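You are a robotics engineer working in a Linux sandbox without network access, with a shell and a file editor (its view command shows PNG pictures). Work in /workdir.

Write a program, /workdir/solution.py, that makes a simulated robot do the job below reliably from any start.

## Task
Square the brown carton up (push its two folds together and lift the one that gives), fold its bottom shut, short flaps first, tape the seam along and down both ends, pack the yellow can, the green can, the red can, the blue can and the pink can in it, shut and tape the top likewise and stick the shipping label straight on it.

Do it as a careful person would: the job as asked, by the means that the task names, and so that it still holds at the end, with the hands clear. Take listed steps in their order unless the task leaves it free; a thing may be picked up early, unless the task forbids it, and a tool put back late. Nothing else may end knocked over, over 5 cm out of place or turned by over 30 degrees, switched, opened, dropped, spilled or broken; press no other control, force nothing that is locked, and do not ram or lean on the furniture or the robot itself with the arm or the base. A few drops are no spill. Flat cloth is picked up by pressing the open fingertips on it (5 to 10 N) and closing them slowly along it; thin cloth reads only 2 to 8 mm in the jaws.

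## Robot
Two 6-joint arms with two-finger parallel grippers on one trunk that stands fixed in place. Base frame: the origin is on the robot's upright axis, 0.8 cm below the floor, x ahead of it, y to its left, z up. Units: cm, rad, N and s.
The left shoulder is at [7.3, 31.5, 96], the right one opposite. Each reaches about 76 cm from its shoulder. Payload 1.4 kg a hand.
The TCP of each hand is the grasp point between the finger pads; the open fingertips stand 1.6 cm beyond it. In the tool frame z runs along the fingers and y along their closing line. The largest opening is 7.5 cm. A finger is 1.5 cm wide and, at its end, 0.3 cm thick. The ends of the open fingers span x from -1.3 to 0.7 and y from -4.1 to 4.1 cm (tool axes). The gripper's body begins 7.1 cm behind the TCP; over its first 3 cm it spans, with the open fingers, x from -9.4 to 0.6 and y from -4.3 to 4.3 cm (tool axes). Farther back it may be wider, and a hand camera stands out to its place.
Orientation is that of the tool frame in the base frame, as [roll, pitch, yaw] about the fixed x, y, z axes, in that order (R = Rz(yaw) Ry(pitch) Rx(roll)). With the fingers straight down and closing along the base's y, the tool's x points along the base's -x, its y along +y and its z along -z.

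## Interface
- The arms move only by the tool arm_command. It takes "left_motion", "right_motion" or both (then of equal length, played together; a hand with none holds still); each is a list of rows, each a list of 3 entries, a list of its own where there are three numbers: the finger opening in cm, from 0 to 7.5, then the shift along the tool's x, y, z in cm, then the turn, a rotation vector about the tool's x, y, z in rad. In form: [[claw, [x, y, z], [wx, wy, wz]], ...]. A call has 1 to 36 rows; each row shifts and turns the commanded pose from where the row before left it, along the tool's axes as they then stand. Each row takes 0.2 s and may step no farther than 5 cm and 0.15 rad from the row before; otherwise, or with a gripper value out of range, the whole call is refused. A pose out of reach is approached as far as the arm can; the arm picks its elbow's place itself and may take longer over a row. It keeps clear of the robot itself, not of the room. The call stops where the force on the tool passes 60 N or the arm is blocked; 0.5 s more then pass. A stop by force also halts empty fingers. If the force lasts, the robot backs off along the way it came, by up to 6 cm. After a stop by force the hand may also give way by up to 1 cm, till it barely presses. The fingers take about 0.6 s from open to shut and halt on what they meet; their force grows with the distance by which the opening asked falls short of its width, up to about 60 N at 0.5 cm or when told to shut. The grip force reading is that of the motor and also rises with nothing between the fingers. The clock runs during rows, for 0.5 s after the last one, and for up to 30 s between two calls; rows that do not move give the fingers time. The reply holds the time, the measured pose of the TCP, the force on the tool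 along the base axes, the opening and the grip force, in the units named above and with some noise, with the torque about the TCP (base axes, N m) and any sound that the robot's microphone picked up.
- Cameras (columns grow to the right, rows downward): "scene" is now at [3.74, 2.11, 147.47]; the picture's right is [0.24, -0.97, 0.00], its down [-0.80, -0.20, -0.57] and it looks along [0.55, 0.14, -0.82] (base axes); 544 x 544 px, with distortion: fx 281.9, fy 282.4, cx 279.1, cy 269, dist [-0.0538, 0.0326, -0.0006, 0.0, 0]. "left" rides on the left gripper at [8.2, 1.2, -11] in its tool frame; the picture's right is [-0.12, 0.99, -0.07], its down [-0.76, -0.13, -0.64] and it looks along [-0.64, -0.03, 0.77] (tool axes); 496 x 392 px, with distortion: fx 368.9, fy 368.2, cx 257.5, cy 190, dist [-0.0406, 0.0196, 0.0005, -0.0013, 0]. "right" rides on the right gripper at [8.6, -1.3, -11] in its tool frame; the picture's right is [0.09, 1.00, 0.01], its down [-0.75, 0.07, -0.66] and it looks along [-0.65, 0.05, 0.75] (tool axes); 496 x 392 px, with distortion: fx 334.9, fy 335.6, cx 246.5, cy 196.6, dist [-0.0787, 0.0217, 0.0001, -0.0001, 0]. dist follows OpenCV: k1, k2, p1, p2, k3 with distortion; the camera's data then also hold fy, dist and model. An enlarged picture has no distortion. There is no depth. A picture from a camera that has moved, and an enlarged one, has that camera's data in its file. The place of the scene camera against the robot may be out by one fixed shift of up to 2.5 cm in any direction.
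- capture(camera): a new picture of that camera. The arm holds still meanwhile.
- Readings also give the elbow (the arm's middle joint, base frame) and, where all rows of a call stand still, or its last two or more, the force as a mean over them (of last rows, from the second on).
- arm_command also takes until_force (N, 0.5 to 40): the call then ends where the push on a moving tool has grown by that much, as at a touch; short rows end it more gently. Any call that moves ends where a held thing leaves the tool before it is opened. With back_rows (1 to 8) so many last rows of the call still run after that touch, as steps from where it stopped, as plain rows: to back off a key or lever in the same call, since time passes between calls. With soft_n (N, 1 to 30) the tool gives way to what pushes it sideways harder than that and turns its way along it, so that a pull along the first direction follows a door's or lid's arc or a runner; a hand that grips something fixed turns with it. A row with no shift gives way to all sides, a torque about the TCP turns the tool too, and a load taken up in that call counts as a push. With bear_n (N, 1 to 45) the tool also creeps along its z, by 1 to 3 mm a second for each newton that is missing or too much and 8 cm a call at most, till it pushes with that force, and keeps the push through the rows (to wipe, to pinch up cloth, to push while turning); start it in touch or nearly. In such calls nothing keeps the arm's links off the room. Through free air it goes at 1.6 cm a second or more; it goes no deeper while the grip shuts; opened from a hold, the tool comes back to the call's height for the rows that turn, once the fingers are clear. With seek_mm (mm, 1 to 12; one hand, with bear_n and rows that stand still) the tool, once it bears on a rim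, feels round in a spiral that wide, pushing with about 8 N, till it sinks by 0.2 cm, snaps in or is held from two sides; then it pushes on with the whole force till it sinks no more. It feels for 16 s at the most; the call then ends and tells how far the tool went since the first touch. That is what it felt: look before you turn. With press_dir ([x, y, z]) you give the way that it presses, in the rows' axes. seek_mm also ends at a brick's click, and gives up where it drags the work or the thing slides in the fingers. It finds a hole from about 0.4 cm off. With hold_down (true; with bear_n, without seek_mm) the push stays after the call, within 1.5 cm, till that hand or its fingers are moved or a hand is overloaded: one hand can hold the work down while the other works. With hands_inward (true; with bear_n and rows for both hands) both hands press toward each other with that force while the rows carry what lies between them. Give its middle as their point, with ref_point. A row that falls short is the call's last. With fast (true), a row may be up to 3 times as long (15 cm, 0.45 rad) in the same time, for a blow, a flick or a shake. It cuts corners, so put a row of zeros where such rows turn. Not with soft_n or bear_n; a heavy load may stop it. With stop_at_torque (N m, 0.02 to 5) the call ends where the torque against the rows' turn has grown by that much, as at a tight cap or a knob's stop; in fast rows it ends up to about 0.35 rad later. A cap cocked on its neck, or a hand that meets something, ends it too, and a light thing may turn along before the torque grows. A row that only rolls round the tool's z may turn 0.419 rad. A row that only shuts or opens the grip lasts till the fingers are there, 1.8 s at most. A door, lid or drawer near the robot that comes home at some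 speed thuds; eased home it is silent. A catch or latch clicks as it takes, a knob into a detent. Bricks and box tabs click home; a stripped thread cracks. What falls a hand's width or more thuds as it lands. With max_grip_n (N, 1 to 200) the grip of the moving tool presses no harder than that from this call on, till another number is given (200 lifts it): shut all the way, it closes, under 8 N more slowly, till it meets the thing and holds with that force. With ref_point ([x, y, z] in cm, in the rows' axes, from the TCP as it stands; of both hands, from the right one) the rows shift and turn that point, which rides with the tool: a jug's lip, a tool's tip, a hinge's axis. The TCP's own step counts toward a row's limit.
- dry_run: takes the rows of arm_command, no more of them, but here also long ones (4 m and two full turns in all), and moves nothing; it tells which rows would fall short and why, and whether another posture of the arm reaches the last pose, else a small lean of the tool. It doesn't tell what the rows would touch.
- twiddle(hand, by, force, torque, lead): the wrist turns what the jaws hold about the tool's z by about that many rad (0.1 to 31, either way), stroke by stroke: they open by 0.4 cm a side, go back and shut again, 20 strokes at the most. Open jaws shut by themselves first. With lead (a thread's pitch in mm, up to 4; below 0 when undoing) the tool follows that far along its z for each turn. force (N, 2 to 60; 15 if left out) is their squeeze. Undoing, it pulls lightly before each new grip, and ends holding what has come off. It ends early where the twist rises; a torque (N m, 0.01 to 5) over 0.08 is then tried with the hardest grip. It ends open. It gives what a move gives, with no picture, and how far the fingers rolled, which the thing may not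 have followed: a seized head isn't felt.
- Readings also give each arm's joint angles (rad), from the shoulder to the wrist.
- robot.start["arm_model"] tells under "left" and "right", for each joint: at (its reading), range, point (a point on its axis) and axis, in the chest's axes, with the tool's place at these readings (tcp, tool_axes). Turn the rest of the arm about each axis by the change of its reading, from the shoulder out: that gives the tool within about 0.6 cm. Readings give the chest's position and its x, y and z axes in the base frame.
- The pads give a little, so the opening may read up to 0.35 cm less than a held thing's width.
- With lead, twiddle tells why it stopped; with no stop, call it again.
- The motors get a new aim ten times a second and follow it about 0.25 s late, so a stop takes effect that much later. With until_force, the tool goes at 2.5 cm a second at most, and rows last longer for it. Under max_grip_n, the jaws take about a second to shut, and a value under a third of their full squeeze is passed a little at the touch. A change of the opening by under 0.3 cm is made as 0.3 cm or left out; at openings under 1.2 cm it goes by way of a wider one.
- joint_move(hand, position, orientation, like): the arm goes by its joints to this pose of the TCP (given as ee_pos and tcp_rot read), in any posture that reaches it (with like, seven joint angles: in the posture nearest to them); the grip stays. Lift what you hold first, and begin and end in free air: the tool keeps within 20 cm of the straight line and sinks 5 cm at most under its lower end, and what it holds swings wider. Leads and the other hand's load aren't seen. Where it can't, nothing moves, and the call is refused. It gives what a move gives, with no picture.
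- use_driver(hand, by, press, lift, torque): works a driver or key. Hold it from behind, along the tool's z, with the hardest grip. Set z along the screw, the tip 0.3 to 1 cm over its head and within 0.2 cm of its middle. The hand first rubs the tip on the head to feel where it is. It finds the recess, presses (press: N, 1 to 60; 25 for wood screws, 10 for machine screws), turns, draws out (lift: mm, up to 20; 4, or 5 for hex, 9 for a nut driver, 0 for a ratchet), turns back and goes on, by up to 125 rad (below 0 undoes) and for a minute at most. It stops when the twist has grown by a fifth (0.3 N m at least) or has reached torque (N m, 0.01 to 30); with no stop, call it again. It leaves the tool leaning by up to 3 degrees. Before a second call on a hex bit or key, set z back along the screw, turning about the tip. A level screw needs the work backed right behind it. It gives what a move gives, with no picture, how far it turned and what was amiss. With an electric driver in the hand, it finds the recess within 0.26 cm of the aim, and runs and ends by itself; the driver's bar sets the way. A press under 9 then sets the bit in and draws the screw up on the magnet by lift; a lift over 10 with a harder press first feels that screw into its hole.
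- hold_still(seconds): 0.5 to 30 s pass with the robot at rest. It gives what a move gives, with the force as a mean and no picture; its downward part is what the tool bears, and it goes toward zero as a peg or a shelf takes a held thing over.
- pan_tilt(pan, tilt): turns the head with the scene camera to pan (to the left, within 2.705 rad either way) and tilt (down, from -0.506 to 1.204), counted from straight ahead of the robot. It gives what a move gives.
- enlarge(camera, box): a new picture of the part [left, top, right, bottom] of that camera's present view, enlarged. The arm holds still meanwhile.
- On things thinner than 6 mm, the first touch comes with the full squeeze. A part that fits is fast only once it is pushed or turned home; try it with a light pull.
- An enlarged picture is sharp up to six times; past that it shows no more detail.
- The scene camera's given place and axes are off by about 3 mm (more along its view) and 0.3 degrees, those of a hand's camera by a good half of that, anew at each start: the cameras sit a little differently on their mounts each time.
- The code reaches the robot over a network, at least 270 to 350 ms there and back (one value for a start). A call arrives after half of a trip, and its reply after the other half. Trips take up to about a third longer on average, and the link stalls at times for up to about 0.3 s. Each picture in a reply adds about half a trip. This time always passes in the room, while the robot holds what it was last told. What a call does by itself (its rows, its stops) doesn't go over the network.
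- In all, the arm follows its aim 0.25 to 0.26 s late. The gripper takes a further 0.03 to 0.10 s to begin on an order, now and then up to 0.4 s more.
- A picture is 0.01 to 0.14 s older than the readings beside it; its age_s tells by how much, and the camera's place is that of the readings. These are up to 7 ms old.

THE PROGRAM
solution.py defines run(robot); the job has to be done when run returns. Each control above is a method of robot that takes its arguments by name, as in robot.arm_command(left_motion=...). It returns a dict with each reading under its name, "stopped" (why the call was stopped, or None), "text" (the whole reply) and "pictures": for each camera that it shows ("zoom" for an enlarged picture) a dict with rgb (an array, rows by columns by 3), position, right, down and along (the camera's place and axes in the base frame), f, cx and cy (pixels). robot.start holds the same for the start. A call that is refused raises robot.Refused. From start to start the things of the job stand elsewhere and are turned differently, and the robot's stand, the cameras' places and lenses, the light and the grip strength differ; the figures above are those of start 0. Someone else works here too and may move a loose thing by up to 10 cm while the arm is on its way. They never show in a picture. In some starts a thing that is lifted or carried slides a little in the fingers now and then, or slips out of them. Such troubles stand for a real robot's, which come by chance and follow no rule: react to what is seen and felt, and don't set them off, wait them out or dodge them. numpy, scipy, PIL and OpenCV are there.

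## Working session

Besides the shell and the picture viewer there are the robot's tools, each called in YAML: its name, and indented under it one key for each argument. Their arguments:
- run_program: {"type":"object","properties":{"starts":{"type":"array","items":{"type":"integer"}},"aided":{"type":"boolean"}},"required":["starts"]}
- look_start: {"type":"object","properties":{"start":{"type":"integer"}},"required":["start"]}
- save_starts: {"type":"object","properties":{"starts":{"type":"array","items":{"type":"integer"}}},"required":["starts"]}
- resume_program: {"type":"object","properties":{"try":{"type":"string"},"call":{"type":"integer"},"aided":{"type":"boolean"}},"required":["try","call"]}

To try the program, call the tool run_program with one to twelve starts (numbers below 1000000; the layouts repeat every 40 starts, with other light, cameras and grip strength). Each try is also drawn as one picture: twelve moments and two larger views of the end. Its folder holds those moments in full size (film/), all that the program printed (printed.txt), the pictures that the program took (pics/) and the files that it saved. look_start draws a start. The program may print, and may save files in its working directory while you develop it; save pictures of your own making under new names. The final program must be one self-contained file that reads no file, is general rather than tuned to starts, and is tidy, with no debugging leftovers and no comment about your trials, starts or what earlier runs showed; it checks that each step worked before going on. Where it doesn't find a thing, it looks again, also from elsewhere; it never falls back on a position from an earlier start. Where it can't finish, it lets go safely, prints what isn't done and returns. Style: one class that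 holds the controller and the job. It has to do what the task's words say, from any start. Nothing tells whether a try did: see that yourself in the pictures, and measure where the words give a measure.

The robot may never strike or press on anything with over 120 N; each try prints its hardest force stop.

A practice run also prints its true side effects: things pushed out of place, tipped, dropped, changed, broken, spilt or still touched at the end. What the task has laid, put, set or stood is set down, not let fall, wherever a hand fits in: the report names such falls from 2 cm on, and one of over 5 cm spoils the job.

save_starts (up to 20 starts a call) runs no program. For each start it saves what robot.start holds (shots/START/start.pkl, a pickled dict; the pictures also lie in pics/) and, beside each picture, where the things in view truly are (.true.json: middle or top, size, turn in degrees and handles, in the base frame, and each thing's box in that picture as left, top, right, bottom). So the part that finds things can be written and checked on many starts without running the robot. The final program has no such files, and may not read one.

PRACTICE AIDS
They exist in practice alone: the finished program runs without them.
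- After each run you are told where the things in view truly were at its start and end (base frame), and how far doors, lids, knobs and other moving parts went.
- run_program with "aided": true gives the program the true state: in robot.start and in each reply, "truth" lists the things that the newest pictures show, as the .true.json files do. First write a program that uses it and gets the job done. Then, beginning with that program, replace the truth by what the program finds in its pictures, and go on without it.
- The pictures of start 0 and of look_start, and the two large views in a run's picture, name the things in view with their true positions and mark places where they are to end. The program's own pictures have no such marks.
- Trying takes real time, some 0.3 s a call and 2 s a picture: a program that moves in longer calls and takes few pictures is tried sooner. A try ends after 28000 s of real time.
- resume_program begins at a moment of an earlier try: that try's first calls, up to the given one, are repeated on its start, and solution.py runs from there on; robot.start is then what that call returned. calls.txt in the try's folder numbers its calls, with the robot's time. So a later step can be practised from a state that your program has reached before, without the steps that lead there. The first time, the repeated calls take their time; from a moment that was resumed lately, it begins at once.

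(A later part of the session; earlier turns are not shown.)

```bash
cd /workdir && cat lib0.py
```

```text
import numpy as np, cv2, pickle, base64, json
from scipy.spatial.transform import Rotation
np.set_printoptions(precision=2,suppress=True,linewidth=170)
SIDE={'left':-1.0,'right':1.0}
HANDS=('left','right')
LO=np.array([-2.583,-1.536,0.035,-1.536,0.035,-2.059]); HI=np.array([3.019,2.059,3.054,1.536,3.107,2.059])
X,Y,Z=np.eye(3); KP=np.array([80,80,80,10,10,10.])
def V(*a): return np.array(a,float)
def unit(v):
    v=np.asarray(v,float); return v/np.linalg.norm(v)
def rot(axis,a): return Rotation.from_rotvec(unit(axis)*a).as_matrix()
def rvec(R): return Rotation.from_matrix(R).as_rotvec()
def rmat(v): return Rotation.from_rotvec(v).as_matrix()
rad=np.radians; deg=np.degrees
def frame(z,x=None,y=None):
    z=unit(z)
    if x is not None:
        x=unit(x-z*(z@x)); return np.c_[x,np.cross(z,x),z]
    y=unit(y-z*(z@y)); return np.c_[np.cross(y,z),y,z]
def fk(h,q,links=False):
    s=SIDE[h]; R=rot(Z,s*q[0]); p0=V(6,-30*s,96)+R@V(2,0,0)
    R=R@rot(Y,q[1]); p1=p0+R@V(0,0,26.4)
    R=R@rot(Y,q[2]); p2=p1+R@V(-6,0,24.5)
    R=R@rot(Y,q[3]); p3=p2+R@V(0,0,7.4)
    R=R@rot(X,s*(q[4]-np.pi/2))@rot(Z,s*q[5]); p=p3+R@V(4.4,0,16.63)
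    if links: return p,R,[p0,p1,p2,p3]
    return p,R
def ik(h,p,R):
    """joint angles and margin (rad) to the nearest limit; negative when out of reach"""
    s=SIDE[h]; w=p-R@V(4.4,0,16.63)-V(6,-30*s,96)
    a=np.arctan2(w[1],w[0]); ca,sa=np.cos(a),np.sin(a)
    M=np.array([[ca,sa,0],[-sa,ca,0],[0,0,1]])@R
    b=np.arcsin(np.clip(-M[1,2],-1,1)); pitch=np.arctan2(M[0,2],M[2,2]); roll=np.arctan2(M[1,0],M[1,1])
    if pitch<-0.5: pitch+=2*np.pi
    r=np.hypot(w[0],w[1])-2-7.4*np.sin(pitch); z=w[2]-7.4*np.cos(pitch)
    l1,l2=26.4,25.224; d=np.hypot(r,z); c=(d*d-l1*l1-l2*l2)/(2*l1*l2)
    e=np.arccos(np.clip(c,-1,1)); q1=np.arctan2(r,z)-np.arctan2(l2*np.sin(e),l1+l2*np.cos(e)); q2=e+0.2402
    q=V(s*a,q1,q2,pitch-q1-q2,np.pi/2+s*b,s*roll)
    return q,min((q-LO).min(),(HI-q).min(),(l1+l2-d)/10)
def jac(h,q,point=None):
    s=SIDE[h]; p,R,L=fk(h,q,True); point=p if point is None else point; A=rot(Z,s*q[0]); y=A@Y
    ax=[s*Z,y,y,y,s*(A@rot(Y,q[1]+q[2]+q[3])@X),s*R[:,2]]; o=[V(6,-30*s,96),L[0],L[1],L[2],L[3],L[3]]
    return np.array([np.r_[np.cross(a,point-b)/100,a] for a,b in zip(ax,o)]).T
def project(c,P):
    d=np.asarray(P,float)-c['position']; w=d@c['along']; x=d@c['right']/w; y=d@c['down']/w
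    k1,k2,p1,p2,k3=c.get('dist',[0]*5); r2=x*x+y*y; g=1+r2*(k1+r2*(k2+r2*k3))
    return np.stack([c['cx']+c['f']*(x*g+2*p1*x*y+p2*(r2+2*x*x)),c['cy']+c.get('fy',c['f'])*(y*g+p1*(r2+2*y*y)+2*p2*x*y)],-1)
def rays(c,uv):
    uv=np.asarray(uv,float); K=np.array([[c['f'],0,c['cx']],[0,c.get('fy',c['f']),c['cy']],[0,0,1]])
    n=cv2.undistortPoints(uv.reshape(-1,1,2),K,np.array(c.get('dist',[0]*5),float)).reshape(uv.shape)
    return n[...,:1]*np.array(c['right'])+n[...,1:]*np.array(c['down'])+np.array(c['along'])
def on_plane(c,uv,z):
    d=rays(c,uv); return np.array(c['position'])+d*((z-c['position'][2])/d[...,2:])
def rectify(c,o,ex,ey,w,h,res):
    j,i=np.meshgrid(np.arange(int(w*res)),np.arange(int(h*res)))
    uv=project(c,o+j[...,None]/res*ex+i[...,None]/res*ey).astype(np.float32)
    return cv2.remap(c['rgb'],uv[...,0],uv[...,1],cv2.INTER_LINEAR)
def turns(axis,a):
    c,s=np.cos(a),np.sin(a); M=np.zeros((len(a),3,3)); i,j=(axis+1)%3,(axis+2)%3
    M[:,axis,axis]=1; M[:,i,i]=M[:,j,j]=c; M[:,j,i]=s; M[:,i,j]=-s; return M
def hand_balls(w):
    b=[(-4.4,0,-13,3.5),(-4.4,0,-17,4.5),(8.4,0,-11,2.8),(3.5,0,-11.5,1.6)]
    for g in (-1,1): b+=[(-0.3,g*(w/2+0.1),0.8,0.9),(-1,g*(w/2+0.2),-1.5,1.5),(-1.8,g*(w/2+0.4),-4.3,2.3),(-5,g*(w/2+0.6),-6,2),(-1.7,g*2,-9,2.9),(-7,g*2,-9,2.9)]
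    return np.array(b)
def arm_balls(h,Q,balls):
    s=SIDE[h]; R=turns(2,s*Q[:,0]); p0=V(6,-30*s,96)+R@V(2,0,0)
    R=R@turns(1,Q[:,1]); p1=p0+R@V(0,0,26.4); R=R@turns(1,Q[:,2]); fore=[p1+R@V(-6,0,z) for z in (4,9,14,19,24.5)]
    R=R@turns(1,Q[:,3]); p3=fore[-1]+R@V(0,0,7.4); R=R@turns(0,s*(Q[:,4]-np.pi/2))@turns(2,s*Q[:,5]); p=p3+R@V(4.4,0,16.63)
    return np.concatenate([np.stack([p1]+fore,1),p[:,None]+np.einsum('nij,kj->nki',R,balls[:,:3])],1),np.r_[5,4,3.5,3.5,3.5,4.5,balls[:,3]]
def box_gap(P,box):
    c,R,half=box; d=np.abs((P-c)@R)-half
    return np.linalg.norm(np.maximum(d,0),axis=-1)+np.minimum(d.max(-1),0)
BODY=[(V(0,0,81.5),np.eye(3),V(16.2,45,3)),(V(5,30,90),np.eye(3),V(5,5,8)),(V(5,-30,90),np.eye(3),V(5,5,8)),(V(-5,0,115),np.eye(3),V(4,4,35)),(V(2,0,150),np.eye(3),V(7,7,7))]
class Base:
    world={}; carried={}
    def balls(s,h,w=None): return np.r_[hand_balls(s.aim[h][2] if w is None else w),s.carried.get(h,np.zeros((0,4)))]
    def gaps(s,h,Q,w=None,skip=()):
        P,r=arm_balls(h,np.atleast_2d(Q),s.balls(h,w)); o=HANDS[h=='left']; O,ro=arm_balls(o,s.q[o][None],s.balls(o))
        g=(np.linalg.norm(P[:,:,None]-O[0],axis=-1)-ro).min(-1)-1
        for b in BODY+[b for k,b in s.world.items() if k not in skip]: g=np.minimum(g,box_gap(P,b))
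        return (g-r).min(1)
    def route(s,h,a,b,w):
        rng=np.random.default_rng(0); W=V(45,45,35,22,17,9); ga,gb=s.gaps(h,[a,b],w)
        dist=lambda u,v:np.linalg.norm((u-v)*W,axis=-1)
        def free(u,v):
            Q=np.linspace(u,v,int(dist(u,v)/2)+2)
            return (s.gaps(h,Q,w)>np.minimum(2.5,np.minimum(ga-0.2+0.15*dist(Q,a),gb-0.2+0.15*dist(Q,b)))).all()
        if free(a,b): return [a,b]
        trees=[[[a]],[[b]]]; best=None
        for i in range(1500):
            q=np.clip(a+(b-a)*rng.uniform(-0.1,1.1)+rng.normal(size=6)*rng.uniform(2,12+i/40)/W,LO+0.1,HI-0.1); q[2]=max(q[2],0.5)
            if s.gaps(h,q,w)[0]<2.5: continue
            got=[]
            for t in trees:
                for path in [t[0]]+sorted(t[1:],key=lambda p:dist(p[-1],q))[:1]:
                    if free(path[-1],q): t.append(path+[q]); got.append(t[-1]); break
            if len(got)==2:
                path=np.array(got[0]+got[1][-2::-1]); cost=dist(path[1:],path[:-1]).sum()
                if best is None or cost<best[0]: best=(cost,path)
            if best and i>80: return best[1]
        raise RuntimeError(f'no route {h} {ga} {gb}')
    def travel(s,h,p,R,w=None,F=None):
        w=s.aim[h][2] if w is None else w; q,m=ik(h,p,R)
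        if m<0: s.log('UNREACHABLE travel',h,p,q,m)
        way=s.route(h,s.q[h],np.clip(q,LO,HI),max(w,s.aim[h][2])); rows=[]
        for a,b in zip(way,way[1:]):
            n=2
            while True:
                P=[fk(h,q) for q in np.linspace(a,b,n)]
                if all(np.linalg.norm(v[0]-u[0])<4.3 and np.linalg.norm(rvec(u[1].T@v[1]))<0.13 for u,v in zip(P,P[1:])): break
                n+=1+n//8
            rows+=[(p,R,w,0*Z) for p,R in P[1:]]
        return s.play({h:rows})
    def __init__(s,robot,state=None):
        s.robot=robot; s.r=dict(robot.start); s.n=0
        s.cmd={}; s.q={}; s.lead={}; s.aim={h:(0,0,7.5) for h in HANDS}; s.load={h:(0,0*Z) for h in HANDS}; s.point={h:1.6*Z for h in HANDS}
        if not state:
            for h in HANDS: s.sync(h)
        s.scene=None
        if 'scene' in s.r.get('pictures',{}): s.scene={k:v for k,v in s.r['pictures']['scene'].items() if k!='rgb'}
        if state: s.__dict__.update(state)
    def log(s,*a):
        with open('log.txt','a') as f: print(f'[{s.n}]',*a,file=f)
    def save(s,tag=''):
        pickle.dump({k:v for k,v in s.__dict__.items() if k not in('robot','r')}|{'r':{k:v for k,v in s.r.items() if k!='pictures'}},open(f'state_{s.n}.pkl','wb')); s.log('CHECKPOINT',tag)
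    def call(s,name,**kw):
        s.n+=1
        r=getattr(s.robot,name)(**kw); s.r.update(r)
        if r.get('stopped'): s.log('STOP',r['stopped'])
        for l in r['text'].split('\n'):
            if l and not l.startswith(('t:','left_','right_','chest','head','left joints','right joints','stopped','taken','stops so far')) and 'times; it has' not in l: s.log('TEXT',l)
        if r.get('truth') and r.get('pictures'): json.dump(r['truth'],open(f'truth_{s.n:03d}.json','w'))
        s.short='out of reach' in r['text']
        for k,c in r.get('pictures',{}).items():
            cv2.imwrite(f'p{s.n:03d}{k[0]}.jpg',c['rgb'][...,::-1],[1,95]); pickle.dump(({a:b for a,b in c.items() if a!='rgb'},{h:s.pose(h) for h in HANDS}),open(f'p{s.n:03d}{k[0]}.pkl','wb'))
        return r
    def pose(s,h): return V(*s.r[h+'_ee_pos']),Rotation.from_euler('xyz',s.r[h+'_tcp_rot']).as_matrix()
    def joints(s,h): return np.delete(s.r[h+'_joint angles'],2)
    def force(s,h): return V(*s.r[h+'_ft_force'])
    def show(s,tag='',hands=HANDS):
        for h in hands:
            p,R=s.pose(h); c,C=s.aim[h][:2]
            s.log(tag,h[0],'p',p.round(1),'err',p-c,'rot',deg(rvec(R@C.T)).round(1),'F',s.force(h).round(0),'op',s.r[h+'_opening'],round(s.r[h+'_gripper_force']))
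    def lead_pose(s,h,p,R,F):
        q,m=ik(h,p,R)
        if m<0: s.log('UNREACHABLE',h,p,q,m)
        q=np.clip(q,LO,HI); w=p-R@V(4.4,0,16.63)
        lag=V(4.5,0.39*np.hypot(w[0]-6,w[1]+30*SIDE[h]),10,8,7,7)/1000
        s.lead[h]=np.clip(s.lead[h]+2*(q-s.q[h]),-lag,lag); s.q[h]=q
        wt,com=s.load[h]; J=jac(h,q)
        wrench=np.r_[F+wt*Z,(np.cross(R@s.point[h],F)+np.cross(R@com,wt*Z))/100]
        return fk(h,np.clip(q+s.lead[h]+J.T@wrench/KP,np.maximum(LO+0.02,V(-9,-9,0.3,-9,-9,-9)),HI-0.02))
    def play(s,paths,**kw):
        """paths: hand -> list of (p,R,claw,F)"""
        n=max(len(v) for v in paths.values())
        paths={h:v+[v[-1]]*(n-len(v)) for h,v in paths.items()}; rows={h:[] for h in paths}
        for i in range(n):
            nxt={h:s.lead_pose(h,v[i][0],v[i][1],v[i][3]) for h,v in paths.items()}
            k=int(max(max(np.linalg.norm(p-s.cmd[h][0])/4.9,np.linalg.norm(rvec(s.cmd[h][1].T@R))/0.148) for h,(p,R) in nxt.items()))+1
            for h,(p,R) in nxt.items():
                p0,R0=s.cmd[h]; w=rvec(R0.T@R)/k
                for j in range(k): rows[h].append([float(paths[h][i][2]),((R0@rmat(w*j)).T@(p-p0)/k).tolist(),w.tolist()])
                s.cmd[h]=(p,R); s.aim[h]=paths[h][i]
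        n=len(rows[h]); parts=-(-n//36); size=-(-n//parts)
        for i in range(0,n,size):
            r=s.call('arm_command',**{h+'_motion':v[i:i+size] for h,v in rows.items()},**kw)
            if s.short: raise RuntimeError('short')
            if r['stopped']:
                for h in paths: s.sync(h)
                return r
        return r
    def sync(s,h,pose=None):
        p,R=pose or s.pose(h); s.cmd[h]=(p,R); s.aim[h]=(p,R,s.aim[h][2],0*Z); s.q[h]=ik(h,p,R)[0]; s.lead[h]=np.zeros(6)
    def fill(s,cur,t):
        t=tuple(t)+(None,)*(4-len(t))
        return (cur[0] if t[0] is None else np.asarray(t[0],float),cur[1] if t[1] is None else t[1],cur[2] if t[2] is None else t[2],0*Z if t[3] is None else t[3])
    def go(s,left=None,right=None,v=3.0,w=0.12,hold=0,**kw):
        """each: list of (p,R[,claw[,F]]) waypoints or one"""
        W={h:(t if isinstance(t,list) else [t]) for h,t in (('left',left),('right',right)) if t is not None}
        m=max(len(t) for t in W.values()); cur={h:s.aim[h] for h in W}; paths={h:[] for h in W}
        for k in range(m):
            nxt={h:s.fill(cur[h],t[min(k,len(t)-1)]) for h,t in W.items()}
            n=max(1,*[int(np.ceil(max(np.linalg.norm(nxt[h][0]-cur[h][0])/v,np.linalg.norm(rvec(cur[h][1].T@nxt[h][1]))/w,np.linalg.norm(nxt[h][3]-cur[h][3])/3)-1e-6)) for h in W])
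            for h in W:
                a,b=cur[h],nxt[h]; o=rvec(a[1].T@b[1])
                paths[h]+=[(a[0]+(b[0]-a[0])*t,a[1]@rmat(o*t),b[2],a[3]+(b[3]-a[3])*t) for t in np.arange(1,n+1)/n]
            cur=nxt
        for h in W: paths[h]+=[paths[h][-1]]*hold
        return s.play(paths,**kw)
    def goj(s,left=None,right=None,v=4.0,w=0.12,**kw):
        T={h:s.fill(s.aim[h],t) for h,t in (('left',left),('right',right)) if t is not None}
        Q={h:(s.q[h],ik(h,t[0],t[1])[0]) for h,t in T.items()}; n=2
        while True:
            paths={h:[fk(h,a+(b-a)*t) for t in np.arange(n+1)/n] for h,(a,b) in Q.items()}
            if all(np.linalg.norm(b[0]-a[0])<v and np.linalg.norm(rvec(a[1].T@b[1]))<w for P in paths.values() for a,b in zip(P,P[1:])): break
            n+=2
        return s.play({h:[(p,R,T[h][2],0*Z) for p,R in P[1:]] for h,P in paths.items()},**kw)
    def jm(s,h,p,R):
        r=s.call('joint_move',hand=h,position=[float(a) for a in p],orientation=Rotation.from_matrix(R).as_euler('xyz').tolist())
        s.sync(h,None if r['stopped'] else (np.asarray(p,float),R))
        return r
    def view_pose(s,h,target,d,dist,off=0.25):
        """tool pose whose camera sees target along d from dist, a little above the picture's middle"""
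        cp=V(8.4,0,-11); ca=rot(Y,off)@V(-0.645,0,0.76); best=None; d=unit(d)
        for a in np.arange(0,6.28,0.1):
            R=rot(d,a)@frame(d,x=V(0.3,0.9,0.1))@frame(ca,y=Y).T; p=target-d*dist-R@cp; m=ik(h,p,R)[1]
            low=min((p+R@v)[2] for v in (V(0,0,2),V(-9,5,-7),V(-9,-5,-7),cp))
            m=min(m,(low-target[2]-2)/10)
            if best is None or m>best[0]: best=(m,p,R)
        s.log('view margin',best[0]); return best[1:]
    def cap(s,cam='scene'):
        c=s.call('capture',camera=cam)['pictures'][cam]
        if cam=='scene': s.scene={k:v for k,v in c.items() if k!='rgb'}
        return c
    def zoom(s,P,half):
        u=project(s.scene,P); r=half*s.scene['f']/((np.asarray(P)-s.scene['position'])@s.scene['along'])
        u=np.clip(u,r,544-r)
        return s.call('enlarge',camera='scene',box=[int(u[0]-r),int(u[1]-r),int(u[0]+r),int(u[1]+r)])['pictures']['zoom']
    def snap(s,tag='',P=None,half=26):
        c=s.cap() if P is None else s.zoom(P,half); T=s.truth()
        b=T.get('brown carton'); i=T.get('brown carton inside')
        s.log(tag,{''.join(w[:2] for w in k.split()[2:4]):t['now'] for k,t in T.items() if abs(t.get('now',0))>0.9},b and (b['centre'],b['yaw'],b['tilt']),i and i['top'])
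        return c
    def truth(s): return {t['name']:t for t in s.r.get('truth',[])}
DOWN=np.diag([-1.,1,-1])
```

```bash
cd /workdir && cat exp/inc1.py; for f in exp/e04.py exp/e10.py exp/e13.py exp/e15.py exp/e16.py tools/mk.py tools/last.sh tools/mont.py tools/off.py; do echo "#### $f"; cat $f; done; ls runs
```

```text
def side(h,c,ex,th,gap=0,f=0,al=25,w=7.5):
    n=-ex*SIDE[h]; th=rad(th); al=rad(al); u=np.cross(Z,ex)*np.sin(th)+Z*np.cos(th); z=n*np.cos(al)+u*np.sin(al)
    return c-n*(10.5+1.75+gap)-0.3*u,frame(z,x=n*np.sin(al)-u*np.cos(al)),w,f*n
def both(s,fn,args,j=False,**kw):
    if j: return s.goj(left=fn('left',*args),right=fn('right',*args),**kw)
    return s.go(left=[fn('left',*a) for a in args],right=[fn('right',*a) for a in args],**kw)
def tip(s,c0,e0,c1,e1,t0,t1,z0,f=6):
    M=(c0+c1)/2
    both(s,side,(c0+10*Z,e0,(t0+170)/2,3),j=True)
    both(s,side,[(c0,e0,t0,3)]); both(s,side,[(c0,e0,t0,0),(c0,e0,t0,0,f)],v=1); s.show('squeeze'); s.snap('sq',M)
    a,b=V(*c0[:2],z0+17),V(*c1[:2],z0+17)
    both(s,side,[(a+(b-a)*t,unit(e0+(e1-e0)*t),t0+(t1-t0)*t,0,f) for t in np.linspace(0,1,10)],v=1.5,w=0.1); s.show('turned'); s.snap('turned',M)
    both(s,side,[(c1,e1,t1,0,f),(c1,e1,t1,0,0)],v=0.8); s.snap('down',M)
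    both(s,side,[(c1,e1,t1,3),(c1+4*Z,e1,170,5)],v=1.5); s.snap('free',M)
def pinch(h,c,ex,t,beta=0,back=0,w=0,lean=0,up=1.0,gam=18):
    """t: 0 lying, 90 standing"""
    Q=rot(ex,-rad(t)); ea=Q@np.cross(ex,Z); ew=Q@(Z*np.cos(rad(lean))+ex*np.sin(rad(lean))); out=ex*SIDE[h]
    d=ea*np.cos(rad(beta))+np.cross(ew,ea)*SIDE[h]*np.sin(rad(beta))
    R=frame(-d*np.cos(rad(gam))-ew*np.sin(rad(gam)),x=-ew)
    return c+5.55*ea+10.3*out+(6.0+back)*d+up*ew,R,w
def lpinch(h,c,ex,t,th,back=0,w=0):
    """hold on the far/upper long flap; t: 0 lying, 90 standing; th: pitch of the fingers"""
    ey=np.cross(Z,ex); Q=rot(ex,-rad(t)); z=ey*np.sin(rad(th))+Z*np.cos(rad(th))
    return c-5.55*(Q@ey)+7.4*(Q@Z)-(5.5+back)*z,frame(z,x=ex*SIDE[h]),w
def poke(h,c,ex,ang,r=6.0,tilt=36,y=0,w=0,F=0*Z):
    """fingertip on the outer face of a short flap; c: middle of the rim"""
    out=ex*SIDE[h]; a=rad(ang); z=-out*np.sin(rad(tilt))-Z*np.cos(rad(tilt))
    tip=c+10.3*out+r*(Z*np.cos(a)-out*np.sin(a))+0.4*(out*np.cos(a)+Z*np.sin(a))+y*np.cross(Z,ex)
    return tip-1.6*z,frame(z,x=out),w,F
def spinch(h,c,ex,ang,z=0,w=0):
    out=ex*SIDE[h]; Q=rot(Z,rad(ang-90)*0.5); R=Q@frame(-Z+0.3*np.cross(Z,ex),y=-ex)
    return c+Q.T@out*10.6+(6+z)*Z,R,w
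def rim(s):
    T=s.truth(); a=V(*T['brown carton left wall']['centre']); b=V(*T['brown carton right wall']['centre'])
    return (a+b)/2+5.55*Z,unit((b-a)*V(1,1,0)),T['brown carton left wall']['now']
#### exp/e04.py
def run(robot):
    s=Base(robot,STATE); T=s.truth()
    b=T['brown carton']; ex=rot(Z,rad(b['yaw']))@X; ey=np.cross(Z,ex); C=V(*b['centre'][:2],b['foot_top_z'][0]); s.C,s.ex,s.ey=C,ex,ey
    a=rad(45); zr=-ex*np.cos(a)-Z*np.sin(a); zl=ex*np.cos(a)-Z*np.sin(a)
    Rr=frame(zr,x=-ey); Rl=frame(zl,x=-ey)
    dl=dr=0
    r=lambda x,z,f=0:(C+x*ex+(z+dr)*Z-1.6*zr,Rr,0,-f*ex); l=lambda x,z,f=0,d=0:(C+x*ex+(z+dl)*Z-1.6*zl,Rl,0,f*ex-d*Z)
    s.goj(left=l(-13,12),right=r(28,12)); s.show('free'); s.go(left=l(-12.5,-0.3),right=r(27.5,-0.3),v=1.5); s.show('down'); M=C+6*ex+6*Z
    dl=s.pose('left')[0][2]-l(0,0)[0][2]; dr=s.pose('right')[0][2]-r(0,0)[0][2]; s.dl,s.dr=dl,dr
    s.go(left=[l(-12.5,0.1),l(-10.6,0.1)],right=[r(27.5,0.5),r(25.7,0.5)],v=0.5); s.show('push'); s.save()
    s.snap('l',C-10.5*ex,4); s.snap('r',C+25.5*ex,4)
    for f in (4,8,12,16,20,25):
        s.go(left=l(-10.6,0,f,3),right=r(25.7,0.5,f),v=0.5); s.show('push%d'%f); s.snap('push',M)
        if s.truth()['brown carton left wall']['now']>5: break
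    s.snap('l',C-10.5*ex,4); s.snap('r',C+25.5*ex,4)
    s.save()
#### exp/e10.py
def run(robot):
    s=Base(robot,STATE); C,ex,ey,dl,dr=s.C,s.ex,s.ey,s.dl,s.dr; M=C+2*ex+6*Z
    a=rad(45); zr=-ex*np.cos(a)-Z*np.sin(a); zl=ex*np.cos(a)-Z*np.sin(a)
    Rr=frame(zr,x=-ey); Rl=frame(zl,x=-ey)
    r=lambda x,z,f=0:(C+x*ex+(z+dr)*Z-1.6*zr,Rr,0,-f*ex); l=lambda x,z,f=0,d=0:(C+x*ex+(z+dl)*Z-1.6*zl,Rl,0,f*ex-d*Z)
    arc=lambda R,t,f=0:r(10.2+R*np.cos(rad(t)),R*np.sin(rad(t)),f)
    for t,f in ((4,22),(7,14),(12,8),(20,6)):
        s.go(left=l(-10.6,0,f,3),right=arc(15,t,f),v=0.5)
    s.snap('lift',M)
    s.go(right=[arc(15 if t<50 else 13,t,4) for t in range(30,71,10)],v=1.2); s.snap('70',M); s.save()
    def strad(t,w=4,f=0,out=0):
        a=rad(max(45,t/2)); z=-ex*np.cos(a)-Z*np.sin(a)
        c=C+(10.5+15.3*np.cos(rad(t)))*ex+(15.3*np.sin(rad(t))+dr)*Z
        return c+z*(w/2/np.tan(rad(t)/2)-1.6-out),frame(z,x=-ey),w,-f*Z
    s.go(right=strad(80,4,3),v=0.6); s.show('str',['right']); s.snap('straddle',M)
    s.go(right=strad(90,4,5),v=0.6); s.go(left=[l(-12,2),l(-16,20),l(-26,25)]); s.snap('left away',M); s.save()
    now=90
    for top in (125,135,145):
        s.go(right=[strad(t,4,5) for t in np.linspace(now,top,6)],v=1); s.show('a%d'%top,['right']); s.snap('held',M)
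        s.go(right=[strad(t,4,2) for t in np.linspace(top,90,6)]+[strad(90,4,0,1.0)],v=1); s.snap('free',M); now=90; s.save()
#### exp/e13.py
#include exp/inc1.py
def run(robot):
    s=Base(robot,STATE); z0=s.z0; T=s.truth(); h='right'
    b=T['brown carton']; ex=rot(Z,rad(b['yaw']))@X; ey=np.cross(Z,ex); a=T['brown carton right wall']['now']; c0=V(*b['centre'][:2],z0+7.9)+15*np.cos(rad(a))*ex
    c1=V(40,0,z0+13.3); e1=-Y; M=(c0+c1)/2
    p,R,_=lpinch(h,c0,ex,0,110); p=p-1.6*Z
    s.world={'table':(V(60,0,z0-5),np.eye(3),V(40,70,5)),'leaflet':(V(70,0,z0+15),np.eye(3),V(5,22,15)),'cans':(V(45,30,z0+4),np.eye(3),V(18,10,5)),'gun':(V(42,-42,z0+4),np.eye(3),V(17,16,4)),'carton':(c0-1.2*ex,np.c_[ex,ey,Z],V(12,13.2,8))}
    s.travel(h,p-5.5*ey+3*Z,R,4); s.go(right=[(p-5.5*ey+0.5*Z,R),(p,R)],v=2); s.show('in',[h]); s.snap('in',M); s.cap(h)
    s.go(right=(p+1.6*Z,R,0),v=0.5); s.snap('shut',M)
    def at(t,th,k,lift=1.5):
        e=unit(ex+(e1-ex)*k); f=np.cross(Z,e); E0=c0+13.05*ey; E1=c1-7.6*f; E=E0+(E1-E0)*k; E[2]=z0+lift
        Q=rot(e,-rad(t)); return lpinch(h,E-13.1*(Q@f)+7.6*(Q@Z),e,t,th)
    s.go(right=[at(20,115,0.2),at(38,135,0.6)],v=2,w=0.1); s.snap('38',M)
    s.go(right=[at(60,160,1)],v=2,w=0.1); s.snap('60',M)
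    s.go(right=[at(60,160,1,0),at(75,160,1,0)],v=1,w=0.1); s.snap('75',M)
    s.go(right=[at(90,158,1,0)],v=1,w=0.1); s.snap('90',M); s.show('',[h]); s.save()
    p,R,_=at(90,158,1,0)
    s.go(right=[(p,R,5),(p,R,5),(p-6*R[:,2],R,5)],v=1); s.snap('free',M); s.save()
    s.log([(k,t.get('centre'),t.get('now')) for k,t in s.truth().items() if 'carton' in k])
#### exp/e15.py
#include exp/inc1.py
def run(robot):
    s=Base(robot,STATE); z0=s.z0; c,ex,a=rim(s); M=c
    s.world['carton']=(c-5.55*Z,np.c_[ex,np.cross(Z,ex),Z],V(12.5,8,13.2))
    for h in ('right','left'): s.travel(h,*spinch(h,c,ex,a,4.5,5))
    both(s,spinch,[(c,ex,a,0,5),(c,ex,a,0,0),(c,ex,a,0,0),(c,ex,a,0,0)],v=1.5); s.snap('pinch',M)
    c=V(39,0,c[2]); ex=-Y
    for a in (90,140,90):
        both(s,spinch,[(c,ex,a,1)],v=1.5,w=0.08); s.snap('shear%d'%a,M)
    both(s,spinch,[(c,ex,90,0),(c,ex,90,0,4),(c,ex,90,0,4),(c,ex,90,0,4),(c,ex,90,4.5,4)],v=1); s.snap('free',M); s.save()
    s.world['carton']=(c-5.55*Z,np.c_[ex,np.cross(Z,ex),Z],V(11,8,13.2))
    for h in ('right','left'): s.travel(h,*poke(h,c,ex,-25))
    for top in (60,90,115,140):
        both(s,poke,[(c,ex,a) for a in np.linspace(-10,top,10)],v=1.5); s.show(); s.snap('held%d'%top,M)
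        both(s,poke,[(c,ex,a) for a in np.linspace(top,-10,6)],v=3); s.snap('free',M); s.save()
#### exp/e16.py
#include exp/inc1.py
def run(robot):
    s=Base(robot,STATE); z0=s.z0; c,ex,a=rim(s); M=c
    s.world['carton']=(c-5.55*Z,np.c_[ex,np.cross(Z,ex),Z],V(11,8,13.2))
    A=lambda a:(c,ex,a,5.8,np.clip(72-a*0.8,34,72),0,4)
    for h in ('right','left'): s.travel(h,*poke(h,*A(-25)))
    for top in (45,90,115,140):
        both(s,poke,[A(a) for a in np.linspace(-10,top,10)],v=1.5); s.show(); s.snap('held%d'%top,M)
        both(s,poke,[A(a) for a in np.linspace(top,-10,6)],v=3); s.snap('free',M); s.save()
#### tools/mk.py
#!/usr/bin/env python3
# mk.py exp/file.py [runs/xxx call]  -> solution.py  (experiment on top of lib0.py)
import sys,base64,glob,re
src=open(sys.argv[1]).read()
src=re.sub(r'^#include (\S+)$',lambda m:open('/workdir/'+m.group(1)).read(),src,flags=re.M)
st='STATE=None\n'
if len(sys.argv)>2:
    d=glob.glob('/workdir/runs/'+sys.argv[2]+'*')[0]
    st='STATE=pickle.loads(base64.b64decode(%r))\n'%base64.b64encode(open(f'{d}/state_{sys.argv[3]}.pkl','rb').read()).decode(); print(d)
code=open('/workdir/lib0.py').read()+st+src
compile(code,'s','exec'); open('/workdir/solution.py','w').write(code)
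#### tools/last.sh
#!/bin/bash
ls -d /workdir/runs/* | sort -t/ -k4 -n | tail -1
#### tools/mont.py
#!/usr/bin/env python3
# usage: mont.py out cols scale files...
import sys,cv2,numpy as np,os
out=sys.argv[1]; cols=int(sys.argv[2]); sc=float(sys.argv[3]); fs=sys.argv[4:]
os.path.exists(out) and os.remove(out)
ims=[cv2.imread(f) for f in fs]
ims=[cv2.resize(i,None,fx=sc,fy=sc,interpolation=cv2.INTER_AREA if sc<1 else cv2.INTER_CUBIC) for i in ims]
h=max(i.shape[0] for i in ims); w=max(i.shape[1] for i in ims)
rows=(len(ims)+cols-1)//cols
M=np.zeros((rows*h,cols*w,3),np.uint8)
for k,(i,f) in enumerate(zip(ims,fs)):
    r,c=divmod(k,cols); M[r*h:r*h+i.shape[0],c*w:c*w+i.shape[1]]=i
    cv2.putText(M,os.path.basename(f)[:-4],(c*w+3,r*h+12),cv2.FONT_HERSHEY_SIMPLEX,0.4,(0,255,255),1)
cv2.imwrite(out,M)
#### tools/off.py
import sys,glob,os; sys.path.insert(0,'/workdir')
from lib0 import *
def rundir(n=None):
    return sorted(glob.glob('/workdir/runs/*'),key=lambda d:int(os.path.basename(d).split('_')[0]))[-1] if n is None else glob.glob('/workdir/runs/%03d_*'%int(n))[0]
def loadpng(f):
    c={k:(np.array(v) if isinstance(v,list) else v) for k,v in json.load(open(f[:-4]+'.json')).items()}; c['rgb']=cv2.imread(f)[...,::-1].copy(); return c
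def loadp(run,n):
    f=glob.glob(rundir(run)+'/p%03d?.jpg'%n)[0]; c,poses=pickle.load(open(f[:-4]+'.pkl','rb')); c['rgb']=cv2.imread(f)[...,::-1].copy(); c['poses']=poses; return c
def grid(im,x0,y0,res,step=2,sy=1):
    im=im[...,::-1].copy(); h,w=im.shape[:2]; ov=im.copy()
    for x in range(int(np.ceil(x0/step))*step,int(x0+w/res)+1,step):
        u=int((x-x0)*res); cv2.line(ov,(u,0),(u,h),(255,255,0),1); [cv2.putText(a,str(x),(u+2,10),0,0.35,(0,255,255),1) for a in (im,ov)]
    for y in range(int(np.ceil(y0/step))*step,int(y0+h/res)+1,step):
        u=int((y-y0)*res); cv2.line(ov,(0,u),(w,u),(255,255,0),1); [cv2.putText(a,str(y*sy),(0,u-2),0,0.35,(0,255,255),1) for a in (im,ov)]
    return cv2.addWeighted(im,0.75,ov,0.25,0)
002_start5
004_start5
005_start5
006_start14
007_start18
008_start18
009_start18
010_start18
011_start18
012_start18
013_start18
014_start18
015_start18
016_start18
017_start18
018_start18
019_start18
020_start18
021_start18
022_start18
023_start18
024_start18
025_start18
026_start18
027_start18
028_start18
029_start18
030_start18
031_start18
032_start18
033_start18
```

```bash
cd /workdir && ls runs/033*/ runs/028*/; cat runs/033*/log.txt; python3 -c "
import json,glob
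f=sorted(glob.glob('runs/028*/truth_*.json'))[-1]
for t in json.load(open(f)): print(t)
"
```

```text
runs/028_start18/:
calls.txt
film
film.png
log.txt
p060z.jpg
p060z.pkl
p062z.jpg
p062z.pkl
p064z.jpg
p064z.pkl
p066z.jpg
p066z.pkl
p068z.jpg
p068z.pkl
pics
printed.txt
solution.py
state_68.pkl
truth_060.json
truth_062.json
truth_064.json
truth_066.json
truth_068.json

runs/033_start18/:
calls.txt
film
film.png
log.txt
p072z.jpg
p072z.pkl
p074z.jpg
p074z.pkl
p076z.jpg
p076z.pkl
p078z.jpg
p078z.pkl
p080z.jpg
p080z.pkl
p082z.jpg
p082z.pkl
p084z.jpg
p084z.pkl
p086z.jpg
p086z.pkl
pics
printed.txt
solution.py
state_74.pkl
state_78.pkl
state_82.pkl
state_86.pkl
truth_072.json
truth_074.json
truth_076.json
truth_078.json
truth_080.json
truth_082.json
truth_084.json
truth_086.json
[71]  l p [39.3  7.4 98.2] err [-0.2   0.28  0.38] rot [ 0.3 -0.2  0. ] F [-7.  3. -1.] op 3.94 0
[71]  r p [38.2 -7.8 97.8] err [ 0.02 -0.19 -0.08] rot [-0.3  0.3 -1.1] F [-8. -5. -3.] op 3.98 0
[72] held45 {'lebo': 4.5, 'frbo': -2.2, 'ribo': 2.5, 'lewa': 37.3, 'babo': -2.7, 'riwa': 37.3, 'bawa': 142.7} ([33.7, 0.4, 86.6], -48.0, 90) [39.4, 5.6, 91.5]
[74] free {'lebo': 1.2, 'ribo': 1.4, 'lewa': 66.4, 'babo': -1.5, 'riwa': 66.4, 'bawa': 113.6} ([34.2, -2.5, 86.6], -49.0, 90) [40.0, 2.5, 91.5]
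[74] CHECKPOINT 
[75]  l p [41.5  4.1 97.7] err [ 2.13 -1.05  3.8 ] rot [-5.1 -6.7 -0.6] F [ 1.  4. 16.] op 3.96 0
[75]  r p [39.2 -5.7 95.1] err [ 0.86 -0.09  1.2 ] rot [ 0.8 -2.6 -0.6] F [ 1. -3.  6.] op 3.96 0
[76] held90 {'frbo': 3.5, 'lebo': -1.4, 'lewa': 29.8, 'babo': -1.7, 'ribo': 1.3, 'bawa': 150.2, 'riwa': 29.8} ([38.6, -3.2, 86.6], -23.0, 90) [41.6, 3.9, 91.5]
[78] free {'frbo': 1.5, 'lebo': -1.5, 'lewa': 64.4, 'babo': -1.5, 'ribo': 1.3, 'bawa': 115.6, 'riwa': 64.4} ([38.9, -6.8, 86.6], -28.0, 90) [42.5, 0.0, 91.5]
[78] CHECKPOINT 
[79]  l p [42.3  3.8 96.3] err [ 2.91 -1.68  4.95] rot [-6.8 -9.1 -0.4] F [ 2.  1. 15.] op 3.98 1
[79]  r p [39.3 -5.4 92.6] err [0.95 0.58 1.19] rot [ 1.3 -2.9 -0. ] F [ 3. -0.  8.] op 3.94 0
[80] held115 {'frbo': 10.0, 'lebo': -7.6, 'lewa': 28.1, 'babo': -1.4, 'bawa': 151.9, 'ribo': 1.3} ([40.7, -3.9, 86.6], -12.0, 90) [42.3, 3.6, 91.5]
[82] free {'lebo': -1.5, 'frbo': 1.4, 'babo': -1.4, 'lewa': 67.7, 'bawa': 112.3, 'ribo': 1.3} ([41.3, -4.5, 86.6], -22.0, 90) [44.2, 2.6, 91.5]
[82] CHECKPOINT 
[83]  l p [42.2  4.8 93.6] err [ 2.75 -2.05  4.35] rot [-6.5 -9.  -2.2] F [-1.  1. 13.] op 4.0 2
[83]  r p [39.3 -6.5 91. ] err [1.06 0.9  1.73] rot [ 3.4 -2.5  0.4] F [ 2. -0.  8.] op 3.96 0
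[84] held140 {'lebo': -13.1, 'frbo': 9.3, 'lewa': 37.9, 'bawa': 142.1, 'ribo': 1.2} ([42.7, -4.6, 86.6], -7.0, 90) [43.6, 3.0, 91.5]
[86] free {'lebo': -8.7, 'lewa': 70.2, 'babo': -2.0, 'frbo': 1.4, 'bawa': 109.8, 'ribo': 1.2, 'bato': 1.0} ([39.9, -0.1, 87.7], -30.0, 88) [44.1, 6.0, 92.9]
[86] CHECKPOINT 
{'name': 'brown carton', 'centre': [31.2, 0.4, 86.6], 'size': [21.0, 11.1, 0.4], 'yaw': -95.0, 'tilt': 90, 'foot_top_z': [81.0, 92.1]}
{'name': 'yellow can', 'centre': [60.0, 16.8, 77.7], 'size': [5.4, 5.4, 8.5], 'yaw': 11.0, 'tilt': 0, 'foot_top_z': [73.4, 81.9]}
{'name': 'brown carton inside', 'top': [38.9, -0.3, 91.5], 'size': [19.8, 13.8], 'yaw': -95.0}
{'name': 'green can', 'centre': [29.7, 30.5, 77.7], 'size': [5.4, 5.4, 8.5], 'yaw': 168.0, 'tilt': 0, 'foot_top_z': [73.4, 81.9]}
{'name': 'red can', 'centre': [50.8, 28.5, 77.7], 'size': [5.4, 5.4, 8.5], 'yaw': -164.0, 'tilt': 0, 'foot_top_z': [73.4, 81.9]}
{'name': 'blue can', 'centre': [43.2, 36.8, 77.7], 'size': [5.4, 5.4, 8.5], 'yaw': 90.0, 'tilt': 0, 'foot_top_z': [73.4, 81.9]}
{'name': 'pink can', 'centre': [58.2, 24.2, 77.7], 'size': [5.4, 5.4, 8.5], 'yaw': -165.0, 'tilt': 0, 'foot_top_z': [73.4, 81.9]}
{'name': 'shipping label', 'centre': [49.8, -45.8, 80.9], 'size': [7.6, 11.4, 0.0], 'yaw': -96.0, 'tilt': 0, 'foot_top_z': [80.9, 81.0]}
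{'name': 'brown carton right bottom flap', 'centre': [37.9, -10.9, 95.6], 'handles': [[35.5, -10.7, 98.5]], 'moves': 'turns', 'axis': [-1.0, 0.08, 0.0], 'pivot': [37.9, -10.8, 91.8], 'now': -0.2, 'shut_open': [90.0, 0.0]}
{'name': 'brown carton left bottom flap', 'centre': [39.8, 10.4, 95.6], 'handles': [[42.2, 10.1, 98.5]], 'moves': 'turns', 'axis': [1.0, -0.08, 0.0], 'pivot': [39.8, 10.4, 91.8], 'now': 1.0, 'shut_open': [90.0, 0.0]}
{'name': 'brown carton back bottom flap', 'centre': [46.4, -0.8, 96.0], 'handles': [[46.1, -4.2, 98.9]], 'moves': 'turns', 'axis': [-0.09, -1.0, 0.0], 'pivot': [46.5, -0.8, 92.1], 'now': 1.5, 'shut_open': [90.0, 0.0]}
{'name': 'brown carton front bottom flap', 'centre': [31.2, 0.4, 96.0], 'handles': [[31.5, 3.8, 98.9]], 'moves': 'turns', 'axis': [0.09, 1.0, 0.0], 'pivot': [31.2, 0.4, 92.1], 'now': 0.2, 'shut_open': [90.0, 0.0]}
{'name': 'brown carton right wall', 'centre': [37.9, -10.9, 86.6], 'moves': 'turns', 'axis': [0.0, 0.0, 1.0], 'pivot': [30.5, -10.1, 86.6], 'now': 90.3, 'shut_open': [90.0, 0.0]}
{'name': 'brown carton left wall', 'centre': [39.8, 10.4, 86.6], 'moves': 'turns', 'axis': [0.0, 0.0, 1.0], 'pivot': [47.3, 9.6, 86.6], 'now': 90.3, 'shut_open': [90.0, 0.0]}
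{'name': 'brown carton back wall', 'centre': [46.5, -0.8, 86.6], 'moves': 'turns', 'axis': [0.0, 0.0, 1.0], 'pivot': [45.4, -11.3, 86.6], 'now': 89.7, 'shut_open': [90.0, 0.0]}
{'name': 'brown carton right top flap', 'centre': [37.9, -10.8, 77.6], 'handles': [[37.9, -10.8, 74.6]], 'moves': 'turns', 'axis': [1.0, -0.08, 0.0], 'pivot': [37.9, -10.8, 81.4], 'now': 0.0, 'shut_open': [90.0, 0.0]}
```

```bash
cd /workdir && python3 tools/mont.py /tmp/m.png 3 0.7 runs/028*/p060z.jpg runs/028*/p064z.jpg runs/028*/p068z.jpg runs/033*/p072z.jpg runs/033*/p076z.jpg shots/18/pics/000_scene.png; ls shots/18 shots/18/pics; cat runs/030*/log.txt; sed -n '/^def run/,$p' runs/030*/solution.py
```

```text
shots/18:
pics
start.pkl

shots/18/pics:
000_left.json
000_left.png
000_left.true.json
000_right.json
000_right.png
000_right.true.json
000_scene.json
000_scene.png
000_scene.true.json
[71]  l p [39.8 10.5 98. ] err [ 0.04  0.21 -0.2 ] rot [0.2 0.5 0.1] F [-1.  0.  2.] op 0.26 53
[71]  r p [ 37.7 -10.5  98.6] err [-0.31 -0.49 -0.42] rot [-1.4  1.  -0.7] F [-6. -4. -2.] op 2.95 0
[72] held20 {'lebo': 4.5, 'ribo': 4.3, 'lewa': 85.4, 'riwa': 85.4, 'babo': 1.6, 'bawa': 94.6} ([31.6, 2.1, 86.6], -95.0, 90) [39.2, 1.4, 91.6]
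[74] free {'lebo': 4.5, 'ribo': 1.4, 'lewa': 85.3, 'riwa': 85.3, 'babo': 1.6, 'bawa': 94.7} ([31.6, 2.1, 86.6], -95.0, 90) [39.2, 1.4, 91.6]
[74] CHECKPOINT 
[75]  l p [39.8 10.7 97.9] err [ 0.06  0.38 -0.22] rot [0.6 0.4 0.3] F [1. 1. 1.] op 0.26 53
[75]  r p [37.9 -8.1 97.3] err [-0.25 -0.43 -0.48] rot [-1.1  1.1 -0.6] F [ 1. -2.  3.] op 2.95 0
[76] held45 {'lebo': 4.9, 'ribo': 3.8, 'lewa': 63.1, 'riwa': 63.1, 'bawa': 116.9} ([35.7, 2.7, 86.6], -73.0, 90) [43.0, 5.0, 91.6]
[78] free {'lebo': 4.8, 'ribo': 1.4, 'lewa': 63.2, 'babo': 1.5, 'riwa': 63.2, 'bawa': 116.8} ([35.7, 2.7, 86.6], -73.0, 90) [43.0, 5.0, 91.6]
[78] CHECKPOINT 
[79]  l p [39.9 10.9 97.9] err [ 0.07  0.6  -0.23] rot [ 1.4  0.3 -0.4] F [2. 0. 3.] op 0.26 53
[79]  r p [38.8 -6.8 95.8] err [ 0.44 -0.61  0.14] rot [-0.7 -1.  -1.3] F [ 2. -2.  3.] op 2.97 0
[80] held70 {'lebo': 5.8, 'ribo': 2.9, 'lewa': 57.7, 'riwa': 57.7, 'bawa': 122.3} ([36.6, 3.4, 86.6], -68.0, 90) [43.7, 6.3, 91.6]
[82] free {'lebo': 5.0, 'ribo': 1.5, 'lewa': 61.8, 'babo': 1.5, 'riwa': 61.8, 'bawa': 118.1} ([35.9, 2.9, 86.6], -72.0, 90) [43.2, 5.2, 91.5]
[82] CHECKPOINT 
[83]  l p [39.9 11.  97.9] err [ 0.07  0.72 -0.25] rot [ 1.7  0.2 -0.6] F [-0.  1.  2.] op 0.26 53
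[83]  r p [38.8 -6.2 93.8] err [ 0.48 -0.56  0.1 ] rot [-1.1 -0.8 -1.5] F [ 2. -2.  4.] op 2.97 0
[84] held90 {'lebo': 6.1, 'frbo': -1.3, 'ribo': 4.4, 'lewa': 55.9, 'riwa': 55.9, 'bawa': 124.1} ([36.9, 3.8, 86.6], -66.0, 90) [43.9, 6.8, 91.6]
[86] free {'lebo': 5.0, 'frbo': -1.3, 'lewa': 61.6, 'ribo': 1.5, 'babo': 1.5, 'riwa': 61.6, 'bawa': 118.4} ([35.9, 2.9, 86.6], -72.0, 90) [43.2, 5.3, 91.5]
[86] CHECKPOINT 
[87]  l p [39.8 11.  97.9] err [ 0.05  0.73 -0.23] rot [ 1.7  0.3 -0.4] F [1. 0. 2.] op 0.26 53
[87]  r p [39.4 -6.1 92.2] err [ 1.07 -0.04  1.1 ] rot [ 0.9 -2.7 -0.8] F [ 2. -1.  6.] op 2.97 0
[88] held115 {'lebo': 6.1, 'frbo': -1.9, 'ribo': 5.0, 'riwa': 54.3, 'lewa': 54.3, 'bawa': 125.7} ([37.2, 3.9, 86.6], -65.0, 90) [44.1, 7.1, 91.6]
[90] free {'lebo': 5.0, 'frbo': -1.2, 'ribo': 1.4, 'lewa': 61.5, 'babo': 1.5, 'riwa': 61.5, 'bawa': 118.5} ([35.9, 2.9, 86.6], -72.0, 90) [43.2, 5.3, 91.5]
[90] CHECKPOINT 
[91]  l p [39.8 11.1 97.9] err [ 0.05  0.81 -0.26] rot [ 1.9  0.3 -0.2] F [1. 1. 1.] op 0.26 53
[91]  r p [40.1 -7.  91. ] err [1.85 0.32 1.92] rot [ 2.7 -4.6 -0.8] F [-7. -7.  5.] op 2.97 1
[92] held140 {'lebo': 6.3, 'frbo': -1.8, 'riwa': 52.4, 'ribo': 8.4, 'lewa': 52.4, 'bawa': 127.6, 'babo': -3.2} ([37.5, 4.1, 86.6], -63.0, 90) [44.3, 7.6, 91.6]
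[94] free {'lebo': 5.1, 'lewa': 61.1, 'ribo': 1.4, 'babo': 1.2, 'riwa': 61.1, 'bawa': 118.9} ([36.0, 3.0, 86.6], -71.0, 90) [43.2, 5.4, 91.5]
[94] CHECKPOINT 
def run(robot):
    s=Base(robot,STATE); z0=s.z0; c,ex,a=rim(s); M=c; h='right'
    s.world['carton']=(c-5.55*Z,np.c_[ex,np.cross(Z,ex),Z],V(11,8,13.2))
    s.go(left=[spinch('left',c,ex,90,0,4),spinch('left',c,ex,90,0,0)],v=1.5)
    s.travel(h,*poke(h,c,ex,-25,tilt=45,w=3))
    for top in (20,45,70,90,115,140):
        s.go(right=[poke(h,c,ex,a,tilt=min(45,175-a),w=3) for a in np.linspace(-10,top,10)],v=1.5); s.show(); s.snap('held%d'%top,M)
        s.go(right=[poke(h,c,ex,a,tilt=min(45,175-a),w=3) for a in np.linspace(top,-10,6)],v=3); s.snap('free',M); s.save()
```

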